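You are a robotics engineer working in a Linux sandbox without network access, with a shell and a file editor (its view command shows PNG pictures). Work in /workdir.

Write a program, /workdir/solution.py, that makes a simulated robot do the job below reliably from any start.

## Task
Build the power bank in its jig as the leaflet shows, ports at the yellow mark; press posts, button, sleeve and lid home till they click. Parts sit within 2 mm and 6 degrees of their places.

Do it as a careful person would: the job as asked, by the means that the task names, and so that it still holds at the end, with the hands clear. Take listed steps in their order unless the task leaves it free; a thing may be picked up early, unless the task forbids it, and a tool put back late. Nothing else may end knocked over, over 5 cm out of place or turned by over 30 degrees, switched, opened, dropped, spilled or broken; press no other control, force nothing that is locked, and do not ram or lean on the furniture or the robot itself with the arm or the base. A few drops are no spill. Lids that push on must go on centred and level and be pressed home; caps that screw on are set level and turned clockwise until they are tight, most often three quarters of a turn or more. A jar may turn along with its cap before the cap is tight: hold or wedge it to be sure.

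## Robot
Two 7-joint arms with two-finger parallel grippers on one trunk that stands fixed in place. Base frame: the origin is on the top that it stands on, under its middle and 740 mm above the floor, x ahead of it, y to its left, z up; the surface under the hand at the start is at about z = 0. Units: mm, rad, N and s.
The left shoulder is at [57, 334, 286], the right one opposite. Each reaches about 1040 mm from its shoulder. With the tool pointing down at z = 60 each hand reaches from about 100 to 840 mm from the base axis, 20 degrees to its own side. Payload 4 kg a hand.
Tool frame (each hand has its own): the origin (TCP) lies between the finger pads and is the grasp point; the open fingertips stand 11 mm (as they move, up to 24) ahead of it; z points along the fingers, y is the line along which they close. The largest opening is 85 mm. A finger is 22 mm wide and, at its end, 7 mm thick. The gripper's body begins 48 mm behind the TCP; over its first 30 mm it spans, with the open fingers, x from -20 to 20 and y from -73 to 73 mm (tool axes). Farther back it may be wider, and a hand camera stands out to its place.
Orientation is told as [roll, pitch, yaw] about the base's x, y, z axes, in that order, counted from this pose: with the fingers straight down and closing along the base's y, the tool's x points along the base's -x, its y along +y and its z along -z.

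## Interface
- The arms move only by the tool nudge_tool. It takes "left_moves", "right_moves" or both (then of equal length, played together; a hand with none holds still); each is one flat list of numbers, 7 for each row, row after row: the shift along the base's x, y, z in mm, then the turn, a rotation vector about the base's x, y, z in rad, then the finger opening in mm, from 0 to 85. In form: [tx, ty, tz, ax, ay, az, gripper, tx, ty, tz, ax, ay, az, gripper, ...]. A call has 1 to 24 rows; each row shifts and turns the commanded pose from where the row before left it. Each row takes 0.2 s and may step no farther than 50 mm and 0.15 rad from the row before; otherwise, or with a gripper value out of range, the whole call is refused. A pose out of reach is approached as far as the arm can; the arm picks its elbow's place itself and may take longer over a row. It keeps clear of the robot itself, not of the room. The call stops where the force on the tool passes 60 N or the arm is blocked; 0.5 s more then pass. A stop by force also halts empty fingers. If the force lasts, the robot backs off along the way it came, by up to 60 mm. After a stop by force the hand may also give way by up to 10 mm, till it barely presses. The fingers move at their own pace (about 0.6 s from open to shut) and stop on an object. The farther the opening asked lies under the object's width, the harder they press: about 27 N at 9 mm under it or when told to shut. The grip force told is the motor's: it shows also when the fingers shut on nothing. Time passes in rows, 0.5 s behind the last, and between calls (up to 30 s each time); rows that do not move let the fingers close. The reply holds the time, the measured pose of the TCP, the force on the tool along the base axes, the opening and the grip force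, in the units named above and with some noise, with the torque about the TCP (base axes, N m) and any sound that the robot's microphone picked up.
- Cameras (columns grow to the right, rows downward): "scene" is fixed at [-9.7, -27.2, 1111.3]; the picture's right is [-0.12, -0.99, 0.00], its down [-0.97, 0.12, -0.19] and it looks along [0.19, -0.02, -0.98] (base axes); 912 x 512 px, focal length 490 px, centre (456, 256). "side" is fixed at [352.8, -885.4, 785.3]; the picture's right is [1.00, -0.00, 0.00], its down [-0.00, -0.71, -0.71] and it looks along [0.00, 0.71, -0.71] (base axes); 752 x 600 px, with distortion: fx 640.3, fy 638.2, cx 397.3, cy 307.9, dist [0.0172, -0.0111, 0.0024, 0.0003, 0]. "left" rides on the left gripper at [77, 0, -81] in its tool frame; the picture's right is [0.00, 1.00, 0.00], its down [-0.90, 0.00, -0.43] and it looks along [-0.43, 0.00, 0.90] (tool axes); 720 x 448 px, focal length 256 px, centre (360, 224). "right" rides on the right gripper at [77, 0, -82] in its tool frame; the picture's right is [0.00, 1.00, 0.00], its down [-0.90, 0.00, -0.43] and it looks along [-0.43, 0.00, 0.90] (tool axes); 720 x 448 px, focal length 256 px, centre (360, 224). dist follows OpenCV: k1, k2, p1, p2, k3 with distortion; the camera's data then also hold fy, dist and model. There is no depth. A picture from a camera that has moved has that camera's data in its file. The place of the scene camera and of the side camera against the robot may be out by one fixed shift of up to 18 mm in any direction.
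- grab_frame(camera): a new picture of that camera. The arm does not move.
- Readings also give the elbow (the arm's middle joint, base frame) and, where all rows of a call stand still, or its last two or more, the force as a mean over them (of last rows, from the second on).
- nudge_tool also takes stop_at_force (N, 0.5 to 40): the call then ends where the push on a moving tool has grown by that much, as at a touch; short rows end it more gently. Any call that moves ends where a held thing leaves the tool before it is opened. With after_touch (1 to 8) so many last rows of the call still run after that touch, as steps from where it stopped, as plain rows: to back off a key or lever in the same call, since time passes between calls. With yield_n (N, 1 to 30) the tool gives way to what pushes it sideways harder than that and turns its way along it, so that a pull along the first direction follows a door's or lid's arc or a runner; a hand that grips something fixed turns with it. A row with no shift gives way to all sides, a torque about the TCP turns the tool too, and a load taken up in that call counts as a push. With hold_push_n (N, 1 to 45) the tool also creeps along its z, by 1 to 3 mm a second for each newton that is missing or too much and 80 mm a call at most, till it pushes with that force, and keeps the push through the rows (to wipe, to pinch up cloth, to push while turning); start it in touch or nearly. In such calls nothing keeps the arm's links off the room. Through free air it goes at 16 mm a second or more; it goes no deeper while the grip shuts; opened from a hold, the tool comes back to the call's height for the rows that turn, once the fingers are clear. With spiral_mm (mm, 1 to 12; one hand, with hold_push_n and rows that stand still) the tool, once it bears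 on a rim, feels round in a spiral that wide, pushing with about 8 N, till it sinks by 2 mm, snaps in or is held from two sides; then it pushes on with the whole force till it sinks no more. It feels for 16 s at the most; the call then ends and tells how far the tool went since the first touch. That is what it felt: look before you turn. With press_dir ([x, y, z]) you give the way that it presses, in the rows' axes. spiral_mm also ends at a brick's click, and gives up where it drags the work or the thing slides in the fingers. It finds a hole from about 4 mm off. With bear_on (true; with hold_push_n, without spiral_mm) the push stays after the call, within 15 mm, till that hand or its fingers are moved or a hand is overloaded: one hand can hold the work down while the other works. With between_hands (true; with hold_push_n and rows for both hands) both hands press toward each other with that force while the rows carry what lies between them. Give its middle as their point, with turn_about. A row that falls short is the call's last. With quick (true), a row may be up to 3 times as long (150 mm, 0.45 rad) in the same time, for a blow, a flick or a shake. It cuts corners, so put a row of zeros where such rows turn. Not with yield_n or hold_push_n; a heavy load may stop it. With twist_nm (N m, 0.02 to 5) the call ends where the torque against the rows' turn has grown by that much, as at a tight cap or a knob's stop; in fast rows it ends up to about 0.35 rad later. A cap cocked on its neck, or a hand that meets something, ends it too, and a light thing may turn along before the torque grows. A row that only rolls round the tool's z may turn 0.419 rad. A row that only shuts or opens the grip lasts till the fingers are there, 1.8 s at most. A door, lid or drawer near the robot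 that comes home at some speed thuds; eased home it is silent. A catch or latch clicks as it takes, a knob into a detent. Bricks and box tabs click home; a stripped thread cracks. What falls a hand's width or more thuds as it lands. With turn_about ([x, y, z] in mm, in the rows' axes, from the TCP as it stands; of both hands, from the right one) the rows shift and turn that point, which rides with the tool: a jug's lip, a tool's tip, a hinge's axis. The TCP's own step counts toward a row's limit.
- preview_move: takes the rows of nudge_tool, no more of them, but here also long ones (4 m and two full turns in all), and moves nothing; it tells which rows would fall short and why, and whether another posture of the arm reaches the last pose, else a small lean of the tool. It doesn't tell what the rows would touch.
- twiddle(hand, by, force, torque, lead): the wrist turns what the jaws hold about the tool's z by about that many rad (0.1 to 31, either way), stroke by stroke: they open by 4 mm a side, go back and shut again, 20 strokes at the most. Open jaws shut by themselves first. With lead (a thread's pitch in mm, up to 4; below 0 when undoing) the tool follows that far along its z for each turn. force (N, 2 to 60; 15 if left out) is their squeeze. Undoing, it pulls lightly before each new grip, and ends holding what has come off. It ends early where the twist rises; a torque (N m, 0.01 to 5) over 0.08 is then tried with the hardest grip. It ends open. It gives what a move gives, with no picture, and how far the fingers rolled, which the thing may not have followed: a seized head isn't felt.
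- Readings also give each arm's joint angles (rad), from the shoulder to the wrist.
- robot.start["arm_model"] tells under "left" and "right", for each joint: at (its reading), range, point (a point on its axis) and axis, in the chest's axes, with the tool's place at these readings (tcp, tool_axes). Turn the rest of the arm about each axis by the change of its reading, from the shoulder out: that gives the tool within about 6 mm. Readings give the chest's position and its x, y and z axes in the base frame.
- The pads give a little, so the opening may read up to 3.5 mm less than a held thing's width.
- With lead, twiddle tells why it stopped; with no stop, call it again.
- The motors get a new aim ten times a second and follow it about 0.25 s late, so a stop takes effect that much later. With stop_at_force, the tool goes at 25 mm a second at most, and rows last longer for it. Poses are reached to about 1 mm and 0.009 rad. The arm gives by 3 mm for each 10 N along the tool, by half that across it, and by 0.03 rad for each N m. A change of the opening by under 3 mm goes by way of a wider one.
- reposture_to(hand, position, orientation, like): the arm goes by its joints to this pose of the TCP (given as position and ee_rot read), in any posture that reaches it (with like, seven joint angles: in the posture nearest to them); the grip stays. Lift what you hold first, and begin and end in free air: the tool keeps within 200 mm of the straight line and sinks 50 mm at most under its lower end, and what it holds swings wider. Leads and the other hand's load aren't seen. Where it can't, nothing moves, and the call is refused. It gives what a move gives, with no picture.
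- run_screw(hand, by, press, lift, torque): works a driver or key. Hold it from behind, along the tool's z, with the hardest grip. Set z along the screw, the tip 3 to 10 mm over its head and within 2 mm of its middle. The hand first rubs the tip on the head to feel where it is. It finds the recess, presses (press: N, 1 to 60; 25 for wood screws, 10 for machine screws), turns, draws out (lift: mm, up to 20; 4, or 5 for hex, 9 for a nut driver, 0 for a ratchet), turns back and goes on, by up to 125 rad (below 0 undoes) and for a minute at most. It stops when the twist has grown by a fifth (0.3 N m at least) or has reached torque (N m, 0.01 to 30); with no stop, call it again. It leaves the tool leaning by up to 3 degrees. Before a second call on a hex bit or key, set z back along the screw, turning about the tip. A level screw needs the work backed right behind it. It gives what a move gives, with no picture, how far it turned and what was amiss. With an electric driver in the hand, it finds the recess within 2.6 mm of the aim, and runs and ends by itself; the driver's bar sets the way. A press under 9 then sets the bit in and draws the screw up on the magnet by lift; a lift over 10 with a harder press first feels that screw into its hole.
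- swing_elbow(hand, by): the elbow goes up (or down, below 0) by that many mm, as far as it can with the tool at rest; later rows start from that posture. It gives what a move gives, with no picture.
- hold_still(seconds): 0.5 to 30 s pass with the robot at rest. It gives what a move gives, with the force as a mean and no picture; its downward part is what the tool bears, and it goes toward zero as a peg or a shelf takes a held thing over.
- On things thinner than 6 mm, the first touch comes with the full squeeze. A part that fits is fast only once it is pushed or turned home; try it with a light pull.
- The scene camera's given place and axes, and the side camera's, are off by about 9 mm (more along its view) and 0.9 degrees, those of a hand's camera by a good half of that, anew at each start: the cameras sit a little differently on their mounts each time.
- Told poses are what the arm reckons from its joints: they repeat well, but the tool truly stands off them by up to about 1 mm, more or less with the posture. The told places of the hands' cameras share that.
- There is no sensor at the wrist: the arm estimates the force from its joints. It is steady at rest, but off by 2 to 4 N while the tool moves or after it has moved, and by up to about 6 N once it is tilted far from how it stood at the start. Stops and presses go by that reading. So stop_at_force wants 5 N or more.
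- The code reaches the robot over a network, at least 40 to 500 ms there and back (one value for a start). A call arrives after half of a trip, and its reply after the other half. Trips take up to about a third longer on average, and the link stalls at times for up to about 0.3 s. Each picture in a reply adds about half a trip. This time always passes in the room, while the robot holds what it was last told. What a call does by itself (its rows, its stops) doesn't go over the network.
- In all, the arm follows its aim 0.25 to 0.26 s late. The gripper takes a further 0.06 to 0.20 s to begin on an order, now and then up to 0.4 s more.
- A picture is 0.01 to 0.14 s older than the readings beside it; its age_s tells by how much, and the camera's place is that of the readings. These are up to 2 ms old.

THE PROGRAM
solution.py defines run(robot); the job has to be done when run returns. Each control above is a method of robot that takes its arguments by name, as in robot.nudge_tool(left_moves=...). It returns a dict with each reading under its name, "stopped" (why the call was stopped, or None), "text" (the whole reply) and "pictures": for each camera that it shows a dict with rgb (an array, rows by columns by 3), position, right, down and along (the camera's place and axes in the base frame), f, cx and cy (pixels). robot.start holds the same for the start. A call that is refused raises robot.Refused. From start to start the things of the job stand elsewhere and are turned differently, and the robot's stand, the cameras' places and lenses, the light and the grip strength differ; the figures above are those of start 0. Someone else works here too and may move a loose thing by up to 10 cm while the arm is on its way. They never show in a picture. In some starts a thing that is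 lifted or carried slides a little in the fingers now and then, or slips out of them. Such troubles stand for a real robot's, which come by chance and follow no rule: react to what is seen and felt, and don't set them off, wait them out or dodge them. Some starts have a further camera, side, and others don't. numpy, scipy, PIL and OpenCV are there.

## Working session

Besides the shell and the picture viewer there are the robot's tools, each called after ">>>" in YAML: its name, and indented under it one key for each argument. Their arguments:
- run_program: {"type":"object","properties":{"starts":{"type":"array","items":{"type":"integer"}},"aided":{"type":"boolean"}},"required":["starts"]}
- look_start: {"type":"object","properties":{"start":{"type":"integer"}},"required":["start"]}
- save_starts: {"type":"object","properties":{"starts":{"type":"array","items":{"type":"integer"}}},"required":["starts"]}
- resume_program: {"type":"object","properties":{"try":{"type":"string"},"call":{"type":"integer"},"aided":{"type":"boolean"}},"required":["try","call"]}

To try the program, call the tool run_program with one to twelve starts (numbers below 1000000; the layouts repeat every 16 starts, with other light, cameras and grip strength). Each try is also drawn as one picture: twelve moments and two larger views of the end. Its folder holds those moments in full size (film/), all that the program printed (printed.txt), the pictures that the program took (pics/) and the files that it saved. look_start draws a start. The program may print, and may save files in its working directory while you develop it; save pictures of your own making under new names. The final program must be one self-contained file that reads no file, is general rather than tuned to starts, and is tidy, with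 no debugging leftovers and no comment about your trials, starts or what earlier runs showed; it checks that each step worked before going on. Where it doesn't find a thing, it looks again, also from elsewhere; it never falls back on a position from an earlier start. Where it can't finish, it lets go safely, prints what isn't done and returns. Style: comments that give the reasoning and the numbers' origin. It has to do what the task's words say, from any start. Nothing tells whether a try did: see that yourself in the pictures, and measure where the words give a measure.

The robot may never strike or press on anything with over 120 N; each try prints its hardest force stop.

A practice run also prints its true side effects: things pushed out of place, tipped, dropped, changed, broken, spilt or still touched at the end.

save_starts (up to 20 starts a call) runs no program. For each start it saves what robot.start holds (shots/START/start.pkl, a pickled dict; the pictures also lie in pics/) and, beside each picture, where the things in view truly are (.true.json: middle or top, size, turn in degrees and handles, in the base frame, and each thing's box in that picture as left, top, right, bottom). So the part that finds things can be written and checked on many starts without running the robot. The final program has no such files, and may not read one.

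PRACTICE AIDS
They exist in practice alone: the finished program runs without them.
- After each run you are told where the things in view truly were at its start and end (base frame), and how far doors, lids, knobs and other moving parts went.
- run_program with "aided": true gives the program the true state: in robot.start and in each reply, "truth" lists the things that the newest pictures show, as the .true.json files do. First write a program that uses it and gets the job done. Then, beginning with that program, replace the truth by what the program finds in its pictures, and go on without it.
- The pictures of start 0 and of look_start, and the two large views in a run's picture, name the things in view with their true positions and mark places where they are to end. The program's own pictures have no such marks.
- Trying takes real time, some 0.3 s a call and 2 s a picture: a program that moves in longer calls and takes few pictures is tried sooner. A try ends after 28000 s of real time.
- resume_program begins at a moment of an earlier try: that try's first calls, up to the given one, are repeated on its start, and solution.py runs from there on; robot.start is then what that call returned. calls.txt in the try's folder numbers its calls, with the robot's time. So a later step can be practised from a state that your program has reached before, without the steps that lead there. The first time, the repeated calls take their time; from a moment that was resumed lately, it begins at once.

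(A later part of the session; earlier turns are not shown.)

```bash
cd /workdir && cat src/30_camera.py src/40_fit.py src/45_search.py
```

```text
# ---------------------------------------------------------------------------
# The gripper's shape, and the hand cameras
# ---------------------------------------------------------------------------

def fingertip(opening):
    """How far the fingertips stand ahead of the TCP.

    The fingers swing on 57 mm links, which gives the data sheet's 11 mm when
    open and 24 mm when shut.
    """
    return np.sqrt(57.15 ** 2 - (opening / 2 - 5.3) ** 2) - 33.0


def link_box(start, end, half_width):
    """A link between two joints, which are given by their y and z."""
    start, end = np.r_[0, start], np.r_[0, end]
    return box(half_width, 7, length(end - start) / 2 + 6).at(pose((start + end) / 2) @ turn(swing(Z, end - start)))


def gripper_boxes(opening):
    """Fingers, links and palm in the tool frame, as the other hand's camera shows them."""
    tip, inner = fingertip(opening), opening / 2
    finger = (box(11, (inner, inner + 7.5), (tip - 40, tip))
              + box(8, (inner + 7, inner + 14), (tip - 42, tip - 14))
              + box(14, (inner + 1, inner + 30), (tip - 62, tip - 41))
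              + link_box((12.7, -78), (inner + 7.4, tip - 48), 19.5)
              + link_box((60, -82), (inner + 26, tip - 59), 15))
    return finger + finger.at(turn(Z * PI)) + box(20, 30, (-140, -50)) + box(38, 43, (-140, -68))


# The camera in the tool frame, by the data sheet.
NOMINAL_MOUNT = pose((76.8, 0, -81.4), np.array([[0, 1, 0], unit([-0.9028, 0, -0.43]),
                                                 unit([-0.43, 0, 0.9028])]).T)


class Lens:
    """What is learnt about one hand camera: its mounting error and colour cast."""

    def __init__(self):
        self.error = np.eye(4)
        self.gain = np.ones(3, np.float32)


class View:
    """One picture of a hand camera."""

    def __init__(self, picture, tool, opening, lens):
        self.rgb = np.ascontiguousarray(picture["rgb"], np.uint8)
        self.tool, self.opening, self.lens = tool, opening, lens
        self.f, self.mask = picture["f"], None
        self.hiders = Boxes()  # what is in the way in this picture only
        self.centre = np.array([picture["cx"], picture["cy"]]) - 0.5  # pixel centres
        # The told camera and the told tool each have a small error of their
        # own, so the mean of the two is taken.
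        axes = np.array([picture["right"], picture["down"], picture["along"]]).T
        by_tool = tool @ NOMINAL_MOUNT
        gap = inverse(by_tool) @ pose(picture["position"], axes)
        self.told = by_tool @ pose(gap[:3, 3] / 2) @ turn(turn_of(gap) / 2)

    @property
    def frame(self):
        return self.told @ self.lens.error

    @property
    def eye(self):
        return self.frame[:3, 3]

    def in_hand(self, hiders):
        """The same picture with the tool frame as its world: held things stand still in it."""
        view, back = copy.copy(self), inverse(self.tool)
        view.told, view.tool = back @ self.told, np.eye(4)
        # Between the pads a thing shows in front of the fingers, so they are not masked but only hide.
        view.hiders = hiders.at(back) + gripper_boxes(self.opening + 1.5)
        view.mask = np.pad(np.ones_like(self.rgb[4:-4, 4:-4, 0]), 4)
        return view

    def project(self, points):
        local = apply(inverse(self.frame), points)
        return local[..., :2] / np.maximum(local[..., 2:], 1.0) * self.f + self.centre

    def shows(self, points):
        """Which points lie in the picture, and not behind the hand's own fingers."""
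        if self.mask is None:
            self.mask = cv2.erode(self.free_mask(), np.ones((7, 7), np.uint8), borderValue=0)
        pixels = np.clip(self.project(points) + 0.5, 0, np.subtract(self.mask.shape[::-1], 1)).astype(int)
        return self.mask[pixels[..., 1], pixels[..., 0]] > 0

    def free_mask(self):
        """1 where the picture shows the room, 0 on the hand's own fingers."""
        mask = np.ones(self.rgb.shape[:2], np.uint8)
        for corners in self.project(gripper_boxes(self.opening).grown(1.5).at(self.tool).corners()):
            cv2.fillConvexPoly(mask, cv2.convexHull(corners.astype(np.int32)), 0)
        return mask


def sample(image, pixels, interpolation=cv2.INTER_LINEAR):
    pixels = pixels.astype(np.float32)
    return cv2.remap(image, pixels[..., 0], pixels[..., 1], interpolation)


def balance_colours(views):
    """Make the greys grey, and give the table a set brightness."""
    pixels = np.concatenate([view.rgb[:250:8, ::8].reshape(-1, 3) for view in views]) + 1.0
    ratios = pixels / pixels[:, 1:2]
    cast = np.median(ratios[np.abs(np.log(ratios)).max(axis=1) < 0.15], axis=0)
    views[0].lens.gain = (105 / np.median(pixels[:, 1]) / cast).astype(np.float32)


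def matched_rays(views):
    """Features seen in two views each: the view numbers and the camera rays."""
    sift = cv2.SIFT_create(nfeatures=900, contrastThreshold=0.02, enable_precise_upscale=True)
    features = []
    for view in views:
        mask = cv2.erode(view.free_mask(), np.ones((25, 25), np.uint8))
        keys, descriptors = sift.detectAndCompute(cv2.cvtColor(view.rgb, cv2.COLOR_RGB2GRAY), mask)
        sharp = [n for n, key in enumerate(keys) if key.size < 7]  # big blobs are placed loosely
        rays = unit([[*(keys[n].pt - view.centre), view.f] for n in sharp])
        features.append((rays, descriptors[sharp]) if len(sharp) > 2 else None)
    numbers, rays = [], []
    for i, j in itertools.combinations(range(len(views)), 2):
        if features[i] and features[j] and length(views[i].eye - views[j].eye) > 25:
            for best, second in cv2.BFMatcher().knnMatch(features[i][1], features[j][1], k=2):
                if best.distance < 0.7 * second.distance:
                    numbers.append((i, j))
                    rays.append((features[i][0][best.queryIdx], features[j][0][best.trainIdx]))
    return np.array(numbers), np.array(rays)


def calibrate_by_features(views):
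    """Find the mounting error that makes the rays to each feature meet."""
    numbers, rays = matched_rays(views)
    told = np.array([view.told for view in views])

    def misses(error, keep):
        frames = (told @ pose(error[:3]) @ turn(error[3:]))[numbers[keep]]
        world = np.einsum("nkij,nkj->nki", frames[..., :3, :3], rays[keep])
        base = frames[:, 1, :3, 3] - frames[:, 0, :3, 3]
        spans = np.cross(base[:, None], world)
        return views[0].f * (spans[:, 0] * world[:, 1]).sum(axis=1) / length(spans.reshape(-1, 6))

    error = np.zeros(6)
    # Pixels. A mount that is 10 mm and a degree off misses by up to about 15.
    for gate, scale in ((18, 3), (4, 0.6), (1.2, 0.2)):
        keep = np.abs(misses(error, slice(None))) < gate
        error = least_squares(misses, error, args=(keep,), loss="cauchy", f_scale=scale, x_scale="jac").x
    views[0].lens.error = pose(error[:3]) @ turn(error[3:])

# ---------------------------------------------------------------------------
# Fitting a shape to pictures
# ---------------------------------------------------------------------------

STEP = 0.5  # pixels between the samples of a profile


def colour_match(rgb, colour):
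    """How well each pixel fits a colour, from 0 to 1."""
    pale_x, pale_y, full_x, full_y, tolerance, darkest, brightest = np.moveaxis(COLOURS[colour], -1, 0)
    red, green, blue = np.moveaxis(rgb, -1, 0)
    x, y = np.log((red + 12) / (green + 12)) - pale_x, np.log((blue + 12) / (green + 12)) - pale_y
    run_x, run_y = full_x - pale_x, full_y - pale_y
    along = np.clip((x * run_x + y * run_y) / (run_x ** 2 + run_y ** 2), 0, 1)
    hue = np.exp(-0.5 * ((x - along * run_x) ** 2 + (y - along * run_y) ** 2) / tolerance ** 2)
    bright = np.maximum(np.maximum(red, green), blue)
    return hue * np.clip(np.minimum(bright - darkest, brightest - bright) / 60 + 0.5, 0, 1)


class Edges:
    """A shape's outline in one view, with the picture's edges across it."""

    def __init__(self, view, shape, hiders, spacing):
        self.view = view
        point, tangent, out, colour = shape.outline(view.eye)
        pixel = view.project(point)
        along = view.project(point + tangent) - pixel
        # Thin the points out to an even spacing in the picture.
        inside = view.shows(point)
        keep = np.flatnonzero(np.diff((length(along) * inside).cumsum() // spacing, prepend=0))
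        keep = keep[~(hiders + shape.hiders + view.hiders).hide(view.eye, point[keep])]
        self.point, self.pixel, self.colour = point[keep], pixel[keep], colour[keep]
        self.along = unit(along[keep])
        self.normal = self.along[:, ::-1] * (-1, 1)  # out of the face, as it is seen from the front

    def __len__(self):
        return len(self.point)

    def rates(self, pivot):
        """Pixels that each point moves outward per shift and turn of the pivot frame."""
        camera = self.view.frame
        local = apply(inverse(camera), self.point)
        push = np.column_stack([self.normal, -(self.normal * local[:, :2]).sum(axis=1) / local[:, 2]])
        push = (push * self.view.f / local[:, 2:]) @ camera[:3, :3].T @ pivot[:3, :3]
        return np.column_stack([push, np.cross(apply(inverse(pivot), self.point), push)])

    def scan(self, reach):
        """The edges within reach: how much each looks like the face's, and its offset."""
        steps = int(reach / STEP) + 6
        offsets = np.arange(-steps, steps + 1) * STEP
        line = self.pixel[:, None] + self.normal[:, None] * offsets[:, None]
        left, middle, right = (sample(self.view.rgb, line + self.along[:, None] * side, cv2.INTER_CUBIC)
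                               .astype(np.float32) for side in (-1, 0, 1))
        rgb = ndimage.gaussian_filter1d(left + middle + right, 1.1, axis=1) / 3
        slope = length(np.gradient(rgb, STEP, axis=1))
        sideways = ndimage.uniform_filter1d(length(right - left), 3, axis=1) / 2
        before, after = np.roll(slope, 1, axis=1), np.roll(slope, -1, axis=1)
        peak = (slope > before) & (slope >= after) & (np.abs(offsets) <= reach)
        where = offsets + STEP * 0.5 * (after - before) / np.maximum(2 * slope - before - after, 1e-3) * peak
        # Grain gives slopes of about 2 levels a pixel, more where it is bright.
        contrast = np.maximum(slope ** 2 - sideways ** 2, 0) / (2.5 + rgb.mean(axis=2) / 25) ** 2
        inner = colour_match(rgb * self.view.lens.gain, self.colour[:, None])
        inner = np.maximum(np.roll(inner, 2, axis=1), np.roll(inner, 4, axis=1))
        return peak * contrast / (1 + contrast) * (0.15 + 0.85 * inner), where


def moved(pivot, change):
    return pivot @ pose(change[:3]) @ turn(change[3:]) @ inverse(pivot)


def best_change(score, rates, spread, so_far):
    """Random search for the small move that puts most points on edges."""
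    random = np.random.default_rng(0)
    rows, middle = np.arange(len(score))[:, None] * score.shape[1], score.shape[1] // 2
    mean, scatter = np.zeros(6), np.eye(6)
    for _ in range(9):
        tries = mean + random.standard_normal((160, 6)) @ np.linalg.cholesky(scatter).T
        offsets = (rates * spread / STEP) @ tries.T
        blur = np.clip(0.5 * np.median(offsets.std(axis=1)), 1.2, 12)
        soft = np.minimum(ndimage.gaussian_filter1d(score, blur, axis=1) * blur * 2.5, 1)
        columns = np.clip(offsets + middle + 0.5, 0, 2 * middle).astype(int)
        merit = soft.ravel()[rows + columns].mean(axis=0) - 0.004 * ((tries + so_far / spread) ** 2).sum(axis=1)
        elite = tries[np.argsort(-merit)[:20]]
        mean, scatter = elite.mean(axis=0), 0.7 * np.cov(elite.T) + 0.3 * scatter
    return mean * spread


def nearest_edges(score, where, offsets, width):
    """For each point, the weight and offset of the best edge near it."""
    weights = score * np.exp(-0.5 * ((where - offsets[:, None]) / width) ** 2)
    best = (np.arange(len(score)), weights.argmax(axis=1))
    return weights[best], where[best]


def polish(score, where, rates, spread, so_far, worth=150):
    """Least squares on the nearest edges. Neighbours share their errors, so all
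    of them count as no more than `worth` edges that are good to a pixel."""
    change = np.zeros(len(spread))
    for width in (1.2, 1.0, 0.8, 0.6, 0.6):
        weight, offset = nearest_edges(score, where, rates @ change, width)
        weight = weight * worth / max(weight.sum(), worth)
        normal = rates.T @ (rates * weight[:, None]) + np.diag(spread ** -2.0)
        change = np.linalg.solve(normal, rates.T @ (weight * offset) - so_far / spread ** 2)
    return change


def fit(shape, frame, views, spread, hiders=Boxes(), pivot=None):
    """Move a shape from a guess onto its edges in the views.

    `spread` tells how far off the guess may be, in shifts and turns of the
    pivot frame (by default the shape's axes, at its middle). Returns the
    pose and the share of the outline that the pictures bear out.
    """
    pivot = frame @ pose(shape.middle) if pivot is None else pivot
    spread, total, share = np.array(spread, float), np.zeros(6), 0.0
    hiders = hiders.near(pivot[:3, 3], 250)
    for searching, spacing in ((True, 5), (False, 3), (False, 3)):
        placed = shape.at(moved(pivot, total) @ frame)
        outlines = [edges for view in views if len(edges := Edges(view, placed, hiders, spacing))]
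        if sum(map(len, outlines)) < 6:
            return frame, 0.0
        rates = np.concatenate([edges.rates(pivot) for edges in outlines])
        reach = np.clip(2.5 * np.percentile(length(rates * spread), 90), 3, 40) if searching else 3
        score, where = map(np.concatenate, zip(*(edges.scan(reach) for edges in outlines)))
        change = best_change(score, rates, spread, total) if searching else polish(score, where, rates, spread, total)
        total += change
        # Each axis needs its own support, or any long edge would pass for a bar.
        telling = unit(rates[:, :3]) ** 2 + 1e-3
        share = np.cbrt(np.prod(nearest_edges(score, where, rates @ change, 1.0)[0] @ telling / telling.sum(axis=0)))
    return moved(pivot, total) @ frame, share


def evidence(shape, views, hiders=Boxes()):
    """The length of outline (pixels) that the pictures bear out, less what they do not."""
    total = 0.0
    for view in views:
        if len(edges := Edges(view, shape, hiders, 1.5)):
            total += 3 * (nearest_edges(*edges.scan(3), np.zeros(len(edges)), 0.8)[0] - 0.4).sum()
    return total


def calibrate_by_shapes(views, things):
    """Trim a camera's mount on level things of known height, and their places with it."""
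    spread = np.array([(0.7, 1.0, 2.0, 0.002, 0.002, 0.002)] + [(2, 2, 0.01, 1e-4, 1e-4, 0.01)] * len(things)).ravel()
    total = np.zeros(len(spread))
    for _ in range(4):
        scans, rates = [], []
        for (number, thing), view in itertools.product(enumerate(things, 1), views):
            if len(edges := Edges(view, thing.shape.at(thing.frame), Boxes(), 10)):
                rate = np.zeros((len(edges), 1 + len(things), 6))
                rate[:, 0], rate[:, number] = -edges.rates(view.frame), edges.rates(thing.frame)
                scans.append(edges.scan(3))
                rates.append(rate.reshape(len(edges), -1))
        change = polish(*map(np.concatenate, (*zip(*scans), rates)), spread, total, worth=2000)
        total += change
        mount, *others = (moved(np.eye(4), step) for step in change.reshape(-1, 6))
        views[0].lens.error = views[0].lens.error @ mount
        for thing, move in zip(things, others):
            thing.frame = thing.frame @ move
# ---------------------------------------------------------------------------
# Searching the table for a shape
# ---------------------------------------------------------------------------

GRID = 2.0  # mm for each pixel of a map


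class TableMap:
    """Edges and colours on level planes, blended from the views that look most steeply down."""

    def __init__(self, views, low, high):
        self.low = np.array(low, float)
        self.size = tuple(int(n) for n in (high - self.low) / GRID)
        self.layers, self.planes = [self.flatten(view) for view in views], {}

    @staticmethod
    def flatten(view):
        """The view as a camera that looks straight down would have it."""
        slopes = np.arange(-200, 201) / 200
        rays = np.dstack([*np.meshgrid(slopes, slopes), -np.ones((401, 401))])
        points = view.eye + rays * view.eye[2]
        rgb = cv2.GaussianBlur(sample(view.rgb, view.project(points)) * view.lens.gain, (0, 0), 0.7)
        dx, dy = (cv2.Sobel(rgb, -1, *order, scale=1 / 8) for order in ((1, 0), (0, 1)))
        # An edge's direction is doubled, so that it is the same from either side.
        edges = np.dstack([(dx * dx - dy * dy).sum(axis=2), 2 * (dx * dy).sum(axis=2)])
        edges /= ((dx * dx + dy * dy).sum(axis=2) + (3 + rgb.mean(axis=2) / 20) ** 2)[..., None]
        weight = view.shows(points) * length(rays) ** -16 * (300 / view.eye[2]) ** 2
        return view.eye, np.clip(rgb, 0, 255).astype(np.uint8), np.dstack([edges, weight]).astype(np.float32)

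    def plane(self, height, colour):
        if (height, colour) not in self.planes:
            total = np.zeros((*self.size[::-1], 4), np.float32)
            for eye, rgb, rest in self.layers:
                weight = rest[..., 2:]
                layer = np.dstack([rest[..., :2], colour_match(rgb.astype(np.float32), colour), weight ** 0]) * weight
                scale = (eye[2] - height) / 200 / GRID
                to_map = np.column_stack([np.eye(2) * scale, (eye[:2] - self.low) / GRID - 200 * scale])
                total += cv2.warpAffine(layer, to_map, self.size)
            self.planes[height, colour] = cv2.GaussianBlur(total[..., :3] / (total[..., 3:] + 1e-4), (0, 0), 0.8)
        return self.planes[height, colour]

    @staticmethod
    def template(shape):
        """A shape seen from above: edges along its outline, its colour inside and not outside."""
        eye = Z * 1e5
        point, tangent, _, colour = shape.outline(eye)
        seen = ~shape.hiders.hide(eye, point)
        point, tangent, colour = point[seen], tangent[seen, :2], colour[seen]
        main, out, weight = np.bincount(colour).argmax(), unit(tangent)[:, ::-1] * (1, -1), length(tangent)
        reach = int(np.abs(point[:, :2]).max() / GRID) + 3
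        kernel = np.zeros((2 * reach + 1, 2 * reach + 1, 3), np.float32)
        for channel, offset, value in ((0, 0, out[:, 0] ** 2 - out[:, 1] ** 2), (1, 0, 2 * out[:, 0] * out[:, 1]),
                                       (2, -1.5, 0.6 * (colour == main)), (2, 3, -0.3 * (colour == main))):
            column, row = np.round((point[:, :2] + out * offset) / GRID + reach).astype(int).T
            np.add.at(kernel[..., channel], (row, column), value * weight / weight.sum())
        return kernel, np.median(point[:, 2]), main

    def guesses(self, shape, rest, yaws, supports, count):
        """The likeliest poses of a shape that rests in this way at one of these heights."""
        best, poses = np.full(self.size[::-1], -1, np.float32), []
        which = np.zeros(best.shape, int)
        for yaw in yaws:
            kernel, height, colour = self.template(shape.at(turn(Z * yaw) @ rest))
            for support in supports:
                plane = self.plane(8 * ((height + support) // 8) + 4, colour)
                plane = cv2.copyMakeBorder(plane, *[len(kernel) // 2] * 4, cv2.BORDER_CONSTANT)
                score = cv2.matchTemplate(plane, kernel, cv2.TM_CCORR)
                which[score > best] = len(poses)
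                best = np.maximum(best, score)
                poses.append(shift(z=support) @ turn(Z * yaw) @ rest)
        peaks = np.argwhere(best == ndimage.maximum_filter(best, 11))
        peaks = peaks[np.argsort(-best[tuple(peaks.T)])[:count]]
        return [shift(*(self.low + GRID * peak[::-1])) @ poses[which[tuple(peak)]] for peak in peaks]
```

```bash
cd /workdir && cat src/46_things.py src/47_bench.py
```

```text
# ---------------------------------------------------------------------------
# The loose parts
# ---------------------------------------------------------------------------

ROUND = ("post", "cell", "button")
ONE_WAY = ("jig", "board", "lid")  # their two ends differ
EITHER_END_UP = ("post", "sleeve")


def nearest_views(views, point, count):
    """The closest views of a point, all of one hand: the arms disagree by up to 2 mm."""
    showing = sorted((view for view in views if view.shows(point[None])[0]), key=lambda view: length(view.eye - point))
    return [view for view in showing if view.lens is showing[0].lens][:count]


def resting(kind, up):
    """How a part rests when its direction `up` is uppermost.

    Returns a frame in the part, at the middle of the face that it lies on with
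    x along that face, and the part's size along the axes of that frame.
    """
    faces = [Z, -Z, unit(up * (1, 1, 0))] if kind in ROUND else [Z, -Z, Y, -Y, X, -X]
    top = max(faces, key=up.dot)
    along = X if top[2] or not (kind in ROUND or top[0]) else Z
    axes = np.column_stack([along, np.cross(top, along), top])
    size = length(axes.T * np.ptp(SHAPES[kind].solids.bounds(), axis=0))
    return pose(SHAPES[kind].middle - top * size[2] / 2, axes), size


class Thing:
    def __init__(self, kind, frame):
        self.kind, self.shape, self.frame = kind, SHAPES[kind], frame
        self.share = 0.0  # of its outline, that the last pictures bore out
        self.top_seen = False  # whether a hand has looked straight at its top or underside

    @property
    def solids(self):
        return self.shape.solids.at(self.frame)

    @property
    def middle(self):
        return apply(self.frame, self.shape.middle)

    @property
    def up(self):
        """Which way is up, in the part's own axes."""
        return self.frame[2, :3]

    def refit(self, views, off, hiders=Boxes()):
        """Fit the pose to the views, from a guess that is about `off` mm wrong."""
        if self.kind not in ROUND:
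            turns = (0.03, 0.015, 0.015)
        elif abs(self.up[2]) > 0.995:
            turns = (0.003, 0.003, 1e-4)  # what stands on so small an end stands straight
        else:
            turns = np.array([1, 1, 1e-3]) * 0.7 / self.shape.middle[2]
        self.frame, self.share = fit(self.shape, self.frame, views, off * np.r_[1, 1, 1, turns], hiders)
        return self

    def bed(self, ground, views, hiders):
        """Take a bar's tilt from the ground that it lies on, unless the pictures speak against it.

        From above, its roll shows only to about 5 degrees. At rest, its middle
        is as low as the ground under its underside lets it be.
        """
        if self.kind in ROUND:
            return
        rest, size = resting(self.kind, self.up)
        sole = self.frame @ rest
        grid = np.array(list(itertools.product(np.linspace(-0.5, 0.5, 81), np.linspace(-0.5, 0.5, 25), [0]))) * size
        rise_x, rise_y, height = linprog(Z, -grid - Z, -ground.heights(apply(sole, grid)),
                                         bounds=[(-0.7, 0.7), (-0.7, 0.7), (0, None)]).x
        bedded = (shift(*sole[:2, 3], height) @ turn(Z * yaw_of(sole)) @ turn(np.arcsin([rise_y, -rise_x, 0]))
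                  @ inverse(rest))
        frame, share = fit(self.shape, bedded, views, (1.5, 1.5, 0.7, 0.004, 0.004, 0.01), hiders, pivot=bedded @ rest)
        if share > self.share - 0.06:
            self.frame, self.share = frame, share

    def turned_over(self, axis=X):
        middle = self.shape.solids.frames[0, :3, 3] if self.kind in ("board", "cell") else self.shape.middle
        return Thing(self.kind, self.frame @ turn_about(middle, axis * PI))

    def choose_side(self, views, hiders):
        """Turned over or end for end, only details differ. Returns whether it had been taken wrongly.

        In doubt, the top is up, or else the part stays as it was thought to be.
        """
        axes = () if self.kind in EITHER_END_UP or self.top_seen else (X, Y, Z) if self.kind in ONE_WAY else (X,)
        options = [self] + [self.turned_over(axis).refit(views, 1, hiders) for axis in axes]
        merits = np.array([evidence(self.shape.at(option.frame), views, hiders) for option in options])
        favour = [option.up[2] + 0.5 * (option is self) for option in options]
        best = options[np.argmax(merits + (8 + 0.06 * np.abs(merits)) * favour)]
        self.frame, self.share = best.frame, best.share
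        return best is not self


def candidates(table, views, kind, up, count, supports):
    """Places where a thing may lie with this side up, each fitted to the nearest views."""
    found = []
    round_trip = 0.01 if kind in ROUND and up[2] else 2 * PI if kind in ONE_WAY else PI
    for frame in table.guesses(SHAPES[kind], inverse(resting(kind, up)[0]), np.arange(0, round_trip, 0.07),
                               supports, count):
        thing = Thing(kind, frame)
        near = nearest_views(views, thing.middle, 5)
        if len(near) > 1 and thing.refit(near, 4).share > 0.15 and thing.refit(near, 2).solids.bounds()[0, 2] > -7:
            found.append(thing)
    return found


# ---------------------------------------------------------------------------
# What is where
# ---------------------------------------------------------------------------

TABLE_AREA = np.array([(-60, -680), (740, 580)])  # as far as the hands reach on the table
# Shares of an outline: a true fit has 0.5 to 0.9, less if partly hidden; patterned cloth can give 0.4.
SURE, FAIR, LIKELY = 0.52, 0.44, 0.28
# The trunk's foot, bracket and mast, and the feet of the two arms.
OWN_BODY = (box(52, 52, (0, 100)) + box((-110, 78), 32, (90, 190)) + box((-160, -70), 30, (0, 1100))
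            + box((12, 108), (282, 378), (0, 240)) + box((12, 108), (-378, -282), (0, 240)))
# In the jig's frame: the mat with its six rests, and the leaflet's stand with the wall behind it.
MAT = box(380, (-125, 145), (-JIG_TOP, MAT_TOP - JIG_TOP)) + union(
    box(3.5, 16, (0, 7)).at(shift(x + end, y, MAT_TOP - JIG_TOP))
    for x, y in ((-222, -23), (222, -23), (222, -89)) for end in (-52, 52))
BACKDROP = (box(215, (0, 60), (0, 320)).at(shift(0, 163, -JIG_TOP) @ turn(-X * 0.54))
            + box(900, (395, 500), (0, 1200)))
RACK_PLACES = [shift(x, 10, MAT_TOP - JIG_TOP) @ turn(Z * PI / 2) for x in (-352, 352)]
LEVEL = np.array([1, 1, 0.01, 1e-4, 1e-4, 0.01])  # the freedom of a level thing of known height


class Bench:
    def __init__(self):
        self.jig, self.racks = None, []
        self.loose = []  # things that lie about
        self.empty_places = []  # where a find did not stand a closer look
        self.built = Shape()  # in the frame of the stack
        self.stack = np.eye(4)

    def standing(self, but=None):
        """Everything whose pose is known, as shapes in the base frame."""
        things = [thing for thing in [self.jig] + self.racks + self.loose if thing not in (None, but)]
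        return [(thing.shape, thing.frame) for thing in things] + [(self.built, self.stack)]

    def hiders(self, but=None):
        return union(shape.hiders.at(frame) for shape, frame in self.standing(but))

    def ground(self):
        return box(2000, 2000, (-100, 0)) + (MAT.at(self.jig.frame) if self.jig else Boxes())

    def supports(self):
        return self.ground() + union(thing.solids for thing in [self.jig] + self.racks)

    def obstacles(self, but=None):
        things = union(shape.solids.at(frame) for shape, frame in self.standing(but))
        return things + (OWN_BODY + (BACKDROP.at(self.jig.frame) if self.jig else Boxes())).grown(6)

    def find_jig(self, table, views):
        """Find the jig and the racks, and trim each camera on them."""
        found = [jig for jig in candidates(table, views, "jig", Z, 3, (MAT_TOP,)) if jig.share > LIKELY]
        if not found:
            return
        best = max(found, key=lambda jig: jig.share).frame
        ways = [shift(*best[:2, 3], JIG_TOP) @ turn(Z * (yaw_of(best) + half)) for half in (0, PI)]
        near = nearest_views(views, best[:3, 3], 8)
        self.jig = Thing("jig", max(ways, key=lambda frame: evidence(JIG.at(frame), near)))
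        self.racks = [Thing("rack", self.jig.frame @ place) for place in RACK_PLACES]
        for lens in dict.fromkeys(view.lens for view in views):
            own = [view for view in views if view.lens is lens]
            for thing in [self.jig] + self.racks:
                thing.frame, _ = fit(thing.shape, thing.frame, nearest_views(own, thing.middle, 8), 3 * LEVEL)
            calibrate_by_shapes(own, [self.jig] + self.racks)
        self.stack = self.jig.frame

    def in_racks(self, views, kind):
        """Rods that may stand in the racks' holes; from above they are too small to search for."""
        places = {"post": (75,), "cell": (-75, -25, 25)}.get(kind, ())
        things = [Thing(kind, rack.frame @ shift(x)) for rack in self.racks for x in places]
        return [thing.refit(nearest_views(views, thing.middle, 5), 2, self.hiders()) for thing in things]

    def on_stack(self, views, step):
        """The step's part, if it has been left in or over its place; else None."""
        things = [Thing(step.kind, self.stack @ shift(step.x, 0, height))
                  for height in np.arange(step.seat, step.entry + 5, 5)]
        best = max((thing.refit(nearest_views(views, thing.middle, 5), 2, self.hiders()) for thing in things),
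                   key=lambda thing: thing.share)
        return best if best.share > FAIR else None

    def add(self, thing, views):
        """Take a find into the loose things. What has toppled off the mat lies with its top away from it."""
        inside = apply(inverse(self.jig.frame), thing.middle)
        outward = self.jig.frame[:3, :2] @ (inside - np.clip(inside, *MAT.bounds()))[:2]
        if thing.frame[:3, 2] @ (Z + 0.5 * unit(outward)) < 0:
            thing = thing.turned_over().refit(views, 1, self.hiders())
        thing.choose_side(views, self.hiders())
        thing.bed(self.supports(), views, self.hiders())
        self.loose.append(thing)

    def find_parts(self, table, views, wanted, effort):
        """Add the wanted parts to the loose things, the surest first. Returns what is still missing.

        With an effort of 1 or 2, more places are tried and weaker finds accepted.
        """
        wanted, found = Counter(wanted), []
        for up, needed in ((Z, SURE), (Y, SURE), (-Z, FAIR if effort < 2 else LIKELY)):
            for kind, count in wanted.items():
                if up is Z:
                    found += [(thing, False) for thing in self.in_racks(views, kind)]
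                found += [(thing, True) for thing in candidates(table, views, kind, up, count + 4 + 6 * effort,
                                                                (0, MAT_TOP, JIG_TOP)[:2 + effort])]
            for thing, in_the_open in sorted(found, key=lambda entry: -entry[0].share):
                taken = self.hiders() if in_the_open else union(other.solids for other in self.loose)
                tried = any(length(thing.middle - place) < 12 for place in self.empty_places)
                if thing.share > (SURE if tried else needed) and wanted[thing.kind] and thing.solids.clearance(taken) > -3:
                    self.add(thing, nearest_views(views, thing.middle, 5))
                    wanted -= Counter([thing.kind])
        return wanted
```

```bash
cd /workdir && cat src/50_arm.py src/55_grasps.py src/60_plan.py
```

```text
# ---------------------------------------------------------------------------
# One arm
# ---------------------------------------------------------------------------

# From robot.start["arm_model"], with some room left at the joints' limits and
# at the straight elbow and wrist.
SHOULDER, UPPER_ARM, FOREARM, HAND = np.array([60, 330, 285.7]), 420.8, 314.3, 309.5
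LOWEST_JOINTS = np.array([-2.3, -0.3, -3.0, 0.35, -2.85, 0.05, -2.85])
HIGHEST_JOINTS = np.array([2.3, 1.9, 3.0, 2.51, 2.85, 1.95, 2.85])
# The hand camera with its bracket, the plug opposite, the wrist and its collar.
WRIST_BOXES = (box((30, 97), 20, (-115, -72)) + box((-60, -30), 17, (-137, -85))
               + box(46, 46, (-HAND - 46, -140)) + box((30, 86), 50, (-215, -155)))


class Mishap(Exception):
    """A step did not go as it should; the caller looks again and tries anew."""


def hand_pose(place, yaw, pitch=0.0):
    """The hand pointing down. Its camera looks straight down at a pitch of 0.445."""
    return pose(place) @ turn(Z * yaw) @ turn(Y * (PI + pitch))


@lru_cache
def hand_boxes(opening):
    return gripper_boxes(opening) + WRIST_BOXES


def strain(joints):
    """A cost for postures near a joint's limit, where the arm follows less well."""
    room = np.minimum(joints - LOWEST_JOINTS, HIGHEST_JOINTS - joints)
    return 5 * np.maximum((0.2, 0.1, 0, 0.3, 0.3, 0.35, 0.3) - room, 0).sum() + 0.1 * abs(joints[6]) + 0.5 * joints[1]


def gap(moving, fixed):
    """The clearance between two sets of boxes, of which only the near ones count."""
    return moving.clearance(fixed.near(moving.frames[:, :3, 3], length(moving.halves).max() + 20))


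def step_between(start, goal):
    """The shift and the turn, about the base's axes, from one pose to another."""
    return np.r_[goal[:3, 3] - start[:3, 3], turn_of(goal @ inverse(start))]


def stepped(start, step):
    return pose(step[:3]) @ turn_about(start[:3, 3], step[3:]) @ start


class Arm:
    def __init__(self, robot, readings, name):
        self.robot, self.readings, self.name = robot, readings, name
        self.side = 1 if name == "left" else -1
        self.shoulder = SHOULDER * (1, self.side, 1)
        self.signs = np.array([-self.side, 1, self.side, 1, self.side, 1, self.side])
        self.parked = hand_pose((270, 600 * self.side, 250), PI)
        self.lens = Lens()
        self.aim, self.opening = self.tool, 85.0  # what the arm was last told
        self.held, self.held_width, self.clicked = None, 0.0, False
        # The held thing's pose in the tool frame: as measured, and as expected from how it was taken.
        self.grip = self.expected_grip = np.eye(4)
        self.grip_views = []

    def read(self, what):
        return np.array(self.readings[f"{self.name}_{what}"], float)

    @property
    def tool(self):
        axes = Rotation.from_euler("xyz", self.read("ee_rot")).as_matrix()
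        return pose(self.read("position"), axes) @ turn(Y * PI)

    @property
    def width(self):
        return float(self.read("grip_width"))

    def take(self, thing, grip):
        self.held, self.held_width, self.grip_views = thing, self.width, []
        self.grip = self.expected_grip = grip

    def has_lost(self):
        return self.held is not None and self.width < max(self.held_width - 4, 0.8)

    def joints_for(self, tool):
        """The joint angles with the elbow up, or None where the pose is out of reach."""
        wrist = apply(tool, -HAND * Z) - self.shoulder
        cosine = (wrist @ wrist - UPPER_ARM ** 2 - FOREARM ** 2) / (2 * UPPER_ARM * FOREARM)
        elbow, heading = np.arccos(np.clip(cosine, -1, 1)), np.arctan2(wrist[1], wrist[0])
        lean = np.arccos(unit(wrist)[2]) - np.arctan2(FOREARM * np.sin(elbow), UPPER_ARM + FOREARM * np.cos(elbow))
        rest = turn(-Y * (lean + elbow)) @ turn(-Z * heading) @ tool
        joints = np.array([heading, lean, 0, elbow, np.arctan2(rest[1, 2], rest[0, 2]), tilt_of(rest),
                           np.arctan2(-rest[2, 1], rest[2, 0])]) * self.signs
        return joints if ((joints > LOWEST_JOINTS) & (joints < HIGHEST_JOINTS)).all() else None

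    def posture(self, joints):
        """The tool's pose and the boxes of the two long links at these angles."""
        q = joints * self.signs
        upper = pose(self.shoulder) @ turn(Z * q[0]) @ turn(Y * q[1]) @ turn(Z * q[2])
        fore = upper @ shift(z=UPPER_ARM) @ turn(Y * q[3])
        wrist = fore @ shift(z=FOREARM) @ turn(Z * q[4]) @ turn(Y * q[5])
        links = box(48, 70, (0, UPPER_ARM + 48)).at(upper) + box(44, 50, (0, FOREARM)).at(fore)
        return wrist @ turn(Z * (q[6] + PI)) @ shift(z=HAND), links

    def limb(self, tool, opening):
        """The whole arm's boxes with the hand at this pose, which must be in reach."""
        return self.posture(self.joints_for(tool))[1] + hand_boxes(opening).at(tool)

    def reaches(self, *tools):
        return all(self.joints_for(tool) is not None for tool in tools)

    def load_boxes(self):
        """The hand and what it holds, in the tool frame."""
        return hand_boxes(round(self.width)) + (self.held.shape.solids.at(self.grip) if self.held else Boxes())

    def boxes(self):
        return self.posture(self.read("joint angles"))[1] + self.load_boxes().at(self.tool)

    def look(self):
        picture = self.robot.grab_frame(camera=self.name)["pictures"][self.name]
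        view = View(picture, self.tool, self.width, self.lens)
        if self.held:
            view.hiders = self.held.shape.solids.at(self.tool @ self.grip).grown(1)
        return view

    def nudge(self, steps, **options):
        """Play the steps as rows. Returns whether all of them were played."""
        rows = [float(v) for step in steps for v in (*step, self.opening)]
        reply = self.robot.nudge_tool(**{f"{self.name}_moves": rows}, **options)
        self.readings.update(reply)
        self.clicked |= any(sound in str(reply.get("heard")) for sound in ("snap", "click"))
        for step in steps:
            self.aim = stepped(self.aim, step)
        if self.readings["stopped"]:
            self.aim = self.tool
        return not self.readings["stopped"]

    def slide(self, goal, pace=30.0, **options):
        """Go straight to a pose, by `pace` mm a row. Returns whether nothing stopped it."""
        step = step_between(self.aim, goal)
        count = int(max(length(step[:3]) / pace, length(step[3:]) / 0.12)) + 1
        return all(self.nudge([step / count] * min(24, count - done), **options) for done in range(0, count, 24))

    def move(self, goal, pace=30.0):
        for _ in range(2):
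            if not self.slide(goal, pace):
                break
            if length(self.tool[:3, 3] - goal[:3, 3]) < 4:
                return
            self.aim = self.tool
        raise Mishap(f"the {self.name} hand did not get there ({self.readings['stopped']})")

    def feel(self, goal, force=7.0, pace=5.0):
        """Go on until something is touched. Returns the way that was left, in mm."""
        self.slide(goal, pace, stop_at_force=force)
        return length(self.tool[:3, 3] - goal[:3, 3])

    def settle(self, goal, points, within):
        """Bring these points (tool frame) to within so many mm of their goals, sideways.

        Every move of some size ends up to half a mm and 5 mrad off, by chance,
        while tiny moves go in jerks of 1 mm. So the hand draws back a little
        and comes again until it stands well.
        """
        self.move(goal, 15)
        for attempt in range(12):
            if length((apply(self.tool, points) - apply(goal, points))[:, :2]).max() < within + 0.02 * attempt:
                break
            away = np.array([1.5, 1.5, 0, 0.015, 0.015, 0.015]) * (-1) ** attempt + (0, 0, 3, 0, 0, 0)
            self.nudge([away, 0.25 * step_between(self.tool, goal) - away, np.zeros(6)])

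    def set_opening(self, opening):
        self.opening = float(np.clip(opening, 0, 85))
        self.nudge([np.zeros(6)])

    def sweep(self, goal):
        """Go the way that evenly turning joints would, but by rows."""
        start, end = self.read("joint angles"), self.joints_for(goal)
        for joints in np.linspace(start, end, 2 + int(np.abs(end - start).max() / 0.25))[1:]:
            if not self.slide(self.posture(joints)[0]):
                return
        self.move(goal)

    def reposture(self, goal):
        angles = Rotation.from_matrix((goal @ turn(Y * PI))[:3, :3]).as_euler("xyz")
        try:
            self.readings.update(self.robot.reposture_to(
                hand=self.name, position=goal[:3, 3].tolist(), orientation=angles.tolist(),
                like=self.joints_for(goal).tolist()))
        except self.robot.Refused:
            self.sweep(goal)
        self.aim = self.tool if self.readings["stopped"] else goal
        if self.readings["stopped"]:
            raise Mishap(f"the {self.name} arm was stopped ({self.readings['stopped']})")


# ---------------------------------------------------------------------------
# Ways to hold a part
# ---------------------------------------------------------------------------

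# `tool` and `way_in` (from where the fingers stand clear) are in the part's frame.
Grasp = namedtuple("Grasp", "tool way_in width cost")

# What the fingers close on, for a part that is the right way up: its length and
# width, how high over the underside their tips may stay (best first), and its place.
# The board is too thin to pinch off the table; it is taken by one socket, or over all three.
Handle = namedtuple("Handle", "span width lows place", defaults=[np.eye(4)])
HANDLES = {"foot": [Handle(130, 29.7, [0.5])], "post": [Handle(8, 8, [60])],
           "minus rail": [Handle(130, 24, [-3, -0.5])], "plus rail": [Handle(130, 24, [-3, -0.5])],
           "deep spacer": [Handle(130, 24, [2, 10])], "cell": [Handle(18, 18, [37, 47])],
           "shallow spacer": [Handle(130, 24, [1, 6])], "button": [Handle(10, 10.5, [1.5, 4])],
           "board": [Handle(14, 6.8, [3.5], shift(-28)), Handle(7, 57.8, [4.5, 6.5], shift(-30.4) @ turn(Z * PI / 2))],
           "sleeve": [Handle(130, 29.8, [60])], "lid": [Handle(130, 30, [4])]}
LEANS = (0, 0.25, -0.25, 0.5, -0.5, PI / 4, -PI / 4)


def pinch(x, low, depth, lean, width):
    """The hand with its lowest corner at height `low`, and the lowest `depth` mm of its pads around x."""
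    tool = turn(Y * (PI + lean)) @ shift(z=-fingertip(width))
    pad = apply(tool, [(across, 0, fingertip(width) - back) for across in range(-11, 12, 2) for back in range(0, 30, 2)])
    bottom = pad[:, 2].min()
    return shift(x - pad[pad[:, 2] <= bottom + depth, 0].mean(), 0, low - bottom) @ tool


def wall_pinches(rest, size):
    """A sleeve on its flat side is too wide for the jaws, so they pinch one of its narrow walls.

    The hand leans out from an open end, and the upper corner of one finger
    reaches in as far as the sleeve's upper lip allows.
    """
    for end, wall, lean, flip in itertools.product((-PI / 2, PI / 2), (-82, 82), (0.5, 0.65, 0.8), (0, PI)):
        frame = rest @ turn(Z * end)
        low = 1.5 + 11 * np.sin(lean)  # of the fingertip's middle
        x = size[1] / 2 + 11 / np.cos(lean) - (size[2] - 4.5 - low) * np.tan(lean)
        tool = hand_pose((x, wall, low), 0, lean) @ shift(z=-fingertip(2)) @ turn(Z * flip)
        yield Grasp(frame @ tool, frame[:3, :3] @ tool[:3, 2] * 42, 2.1, 4 * (0.8 - lean))


def grasps(kind, up=Z):
    """The ways to take a part whose direction `up` is uppermost."""
    rest, size = resting(kind, up)
    handles = HANDLES[kind] if rest[2, 2] > 0 else [Handle(*size[:2], [max(0.5, size[2] - 20)])]
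    if handles[0].width > 80:
        return list(wall_pinches(rest, size))
    yaws, found = np.arange(24) * PI / 12 if kind in ROUND and rest[2, 2] else (0, PI), []
    for rank, (span, width, lows, place) in enumerate(handles):
        reach = max(span / 2 - 12, 0) // 15 * 15
        for offset, lean, low in itertools.product(np.arange(-reach, reach + 1, 15), LEANS, lows):
            tool = pinch(offset, low, size[2] - low, lean, width)
            cost = 3 * rank + abs(offset) / 20 + 4 * abs(lean) + 1.5 * lows.index(low)
            found += [Grasp(rest @ place @ turn(Z * yaw) @ tool, rest[:3, 2] * (low - size[2] - 14), width, cost)
                      for yaw in yaws]
    return found




# ---------------------------------------------------------------------------
# Planning: nothing moves here
# ---------------------------------------------------------------------------

CRUISE = 135  # nothing on the bench is taller than the finished bank, 125 mm

Pick = namedtuple("Pick", "cost arm thing grasp opening")
Meeting = namedtuple("Meeting", "cost giver_tool grasp")


def raised(tool, load):
    """The pose straight above at which the hand and its load pass over everything."""
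    return shift(z=max(0, CRUISE - load.at(tool).bounds()[0, 2])) @ tool


def way_in(frame, grasp):
    """The hand's pose where it stands clear of a part, and where it closes on it."""
    return frame @ pose(-grasp.way_in) @ grasp.tool, frame @ grasp.tool


def cheapest(options, price):
    """The option with the least price. Each comes with a lower bound, which saves pricing most."""
    best = None
    for bound, option in sorted(options, key=lambda entry: entry[0]):
        if best and best[0] <= bound:
            break
        priced = price(bound, *option)
        if priced and (not best or priced[0] < best[0]):
            best = priced
    return best


class Planner:
    def __init__(self, bench, arms):
        self.bench, self.arms = bench, arms

    def other(self, arm):
        return self.arms[arm is self.arms[0]]

    def route(self, arm, goal):
        """Poses to pass, the goal last, such that turning the joints evenly hits nothing."""
        load = arm.load_boxes()
        fixed = self.bench.obstacles(but=arm.held) + self.bench.ground() + self.other(arm).boxes()

        def room(joints):
            tool, links = arm.posture(joints)
            return min(gap(load.at(tool), fixed), gap(Boxes(links.frames[1:], links.halves[1:]), fixed))

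        def passable(start, end):
            shares = np.linspace(0, 1, 5 + int(np.abs(end - start).max() / 0.12))[:, None]
            path = start + shares * (end - start)
            places = np.array([arm.posture(joints)[0][:3, 3] for joints in path])
            # reposture_to refuses a way that sinks by 50 mm or strays by 200.
            return (places[:, 2].min() > places[[0, -1], 2].min() - 35
                    and length(places - places[0] - shares * (places[-1] - places[0])).max() < 170
                    and all(room(joints) > margin for joints in path[1:-1]))

        def legs(start, end, depth):
            if passable(start, end):
                return []
            halfway = arm.posture((start + end) / 2)[0]
            for detour in ((0, 0, 40), (0, 0, 110), (-70, 0, 70), (70, 0, 70), (-130, 0, 160), (0, 0, 220)) * (depth > 0):
                via = arm.joints_for(pose(detour) @ halfway)
                if via is not None and room(via) > margin + 5:
                    first = legs(start, via, depth - 1)
                    second = None if first is None else legs(via, end, depth - 1)
                    if second is not None:
                        return first + [pose(detour) @ halfway] + second
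            return None

        if arm.reaches(goal):
            here, there = arm.read("joint angles"), arm.joints_for(goal)
            margin = min(12, room(here) - 3, room(there) - 3)
            for depth in (1, 2) * int(room(there) > 0):
                if (stops := legs(here, there, depth)) is not None:
                    return stops + [goal]
        raise Mishap(f"no free way for the {arm.name} hand")

    def placing(self, arm, step, grip, width):
        """The best turn for a held part in the stack, with its cost; None if this grip will not do."""
        turns = 1 if step.kind in ONE_WAY else 24 if step.kind in ROUND else 2
        fixed, options = self.bench.obstacles(but=arm.held), []
        if grip[2, 2] > -0.65:
            return None
        for number in range(turns):
            place = shift(step.x, 0, step.seat) @ turn(Z * 2 * PI * number / turns)
            tool = self.bench.stack @ place @ inverse(grip)
            if step.kind in ROUND:  # with the jaws square to the bank, or turned by steps from there
                place = place @ turn(-Z * (yaw_of(inverse(grip) @ turn(Z * PI / 2)) % (2 * PI / turns)))
                tool = self.bench.stack @ place @ inverse(grip)
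            if arm.reaches(tool, shift(z=CRUISE - JIG_TOP - step.seat) @ tool):
                askew = abs(tool[:3, 1] @ self.bench.stack[:3, 0])
                options.append((strain(arm.joints_for(tool)) + askew, (place, tool)))

        def price(cost, place, tool):
            room = min(gap(hand_boxes(round(width) + 8).at(shift(z=z) @ tool), fixed) for z in (0, 30, 60))
            return (cost + max(0, 3 - room) / 2, place) if room > 0.5 else None

        return cheapest(options, price)

    def meeting(self, giver, step, grip, width):
        """Where one hand shows a part, so that the other can take it the right way up."""
        taker, fixed = self.other(giver), self.bench.obstacles() + box(2000, 2000, (-100, CRUISE))
        giving = hand_boxes(round(width) + 12)

        def postures(grasp):
            clear, closed = way_in(grip, grasp)
            across = unit(closed[:3, 2] - Z) * giver.side  # from the one wrist to the other
            centred = turn(swing(across, Y)) @ pose(-closed[:3, 3] / 2)
            for roll, yaw, tip, x, y, z in itertools.product(np.arange(12) * PI / 6, (0, -0.5, 0.5), (0, -0.4, 0.4),
                                                             (250, 330), (-140, 0, 140), (240,)):
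                tool = pose((x, y, z)) @ turn(Z * yaw) @ turn(X * tip) @ turn(Y * roll) @ centred
                if (giver.reaches(tool, tool @ shift(z=-90))
                        and taker.reaches(tool @ closed, tool @ clear @ shift(z=-70))):
                    over_stack = max(0, 1 - length((x, y) - self.bench.stack[:2, 3]) / 200)
                    yield (strain(giver.joints_for(tool)) + strain(taker.joints_for(tool @ closed)) + over_stack,
                           (tool, closed, grasp))

        def price_posture(cost, tool, closed, grasp):
            hands = giving.at(tool) + hand_boxes(round(grasp.width) + 14).at(tool @ closed)
            if gap(hands, fixed) > 10 and giver.limb(tool, width).clearance(taker.limb(tool @ closed, grasp.width)) > 4:
                return Meeting(cost, tool, grasp)
            return None

        def price_grasp(cost, grasp):
            placing = self.placing(taker, step, inverse(grasp.tool), grasp.width)
            found = placing and cheapest(postures(grasp), price_posture)
            return found and found._replace(cost=cost)

        options = []
        for grasp in grasps(step.kind):
            room = min(hand_boxes(round(grasp.width) + 14).at(tool).clearance(giving) for tool in way_in(grip, grasp))
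            if room > 6:
                options.append((grasp.cost + max(0, 20 - room) / 4, (grasp,)))
        return cheapest(sorted(options, key=lambda entry: entry[0])[:6], price_grasp)

    def picks(self, things):
        """Every grasp of these things that an arm can reach and has room for, with its cost."""
        ground = self.bench.ground()
        for thing, arm in itertools.product(things, self.arms):
            idle = self.other(arm)
            fixed = (self.bench.obstacles(but=thing) + idle.limb(idle.parked, 85).grown(40)).near(thing.middle, 450)
            across = max(0, -arm.side * thing.middle[1]) / 200  # on its own side an arm has more room
            for grasp in grasps(thing.kind, thing.up):
                clear, closed = way_in(thing.frame, grasp)
                if not arm.reaches(closed, shift(z=CRUISE) @ closed):
                    continue
                cost, options = grasp.cost + strain(arm.joints_for(closed)) + across, []
                for spare in (14, 9, 5):  # mm by which the jaws open beyond the part's width
                    hand = hand_boxes(round(grasp.width) + spare)
                    room = gap(hand.at(closed) + hand.at(clear) + hand.at(shift(z=45) @ clear), fixed)
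                    if room > 0.7 and gap(hand.at(closed), ground) > -1.8:
                        options.append(Pick(cost + 6 / min(room, 6) + 6 / spare, arm, thing, grasp, grasp.width + spare))
                        if room > 5:
                            break
                if options:
                    yield min(options, key=lambda pick: pick.cost)

    def pick(self, step):
        """The best grasp to go on with: one that can place the part, else one for a handover, else any."""
        things = [thing for thing in self.bench.loose if thing.kind == step.kind]
        picks, known = sorted(self.picks(things), key=lambda pick: pick.cost), {}

        def price(cost, pick):
            # Turning a round part about its axis changes nothing for placing it.
            key = (pick.arm, pick.grasp.tool[2 if step.kind in ROUND else slice(3)].round(2).tobytes())
            if key not in known:
                known[key] = self.placing(pick.arm, step, inverse(pick.grasp.tool), pick.grasp.width)
            return known[key] and pick._replace(cost=cost + known[key][0])

        def price_handover(cost, pick):
            meeting = self.meeting(pick.arm, step, inverse(pick.grasp.tool), pick.grasp.width)
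            return meeting and pick._replace(cost=cost + meeting.cost)

        if not picks:
            raise Mishap(f"no hand can get at the {step.kind}" if things else f"no {step.kind} is to be seen")
        # A grip at 45 degrees could stand a lying part up, but only by a corner of the pads.
        direct = [(pick.cost, (pick,)) for pick in picks if pick.thing.up[2] > 0.7 or step.kind == "button"]
        return (cheapest(direct, price) or cheapest([(pick.cost, (pick,)) for pick in picks[:40]], price_handover)
                or picks[0])

    def setting_down(self, arm):
        """A pose for the held part on free, level ground: the right way up if the hand can do that."""
        thing, ground, fixed, options = arm.held, self.bench.ground(), self.bench.obstacles(), []
        for rank, up in enumerate((Z, -arm.grip[2, :3])):
            rest = inverse(resting(thing.kind, up)[0])
            for x, y, yaw in itertools.product(range(170, 560, 35), range(-300, 301, 40), np.arange(8) * PI / 4):
                place = shift(x, y, ground.heights((x, y, 0))[0]) @ turn(Z * yaw) @ rest
                tool = place @ inverse(arm.grip)
                if tool[2, 2] < -0.6 and arm.reaches(tool, shift(z=CRUISE) @ tool):
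                    options.append((5 * rank + strain(arm.joints_for(tool)) + abs(y - 180 * arm.side) / 200, (place, tool)))

        def price(cost, place, tool):
            part, hand = thing.shape.solids.at(place), hand_boxes(round(arm.width) + 14).at(tool)
            level = np.ptp(ground.heights(part.grown(8).corners())) == 0 and gap(part, ground) > -0.5
            free = gap(hand, ground) > -2 and gap(part, fixed) > 25 and gap(hand + hand.at(shift(z=60)), fixed) > 8
            return (cost, place) if level and free else None

        if best := cheapest(options, price):
            return best[1]
        raise Mishap(f"there is no room to put the {thing.kind} down")
```

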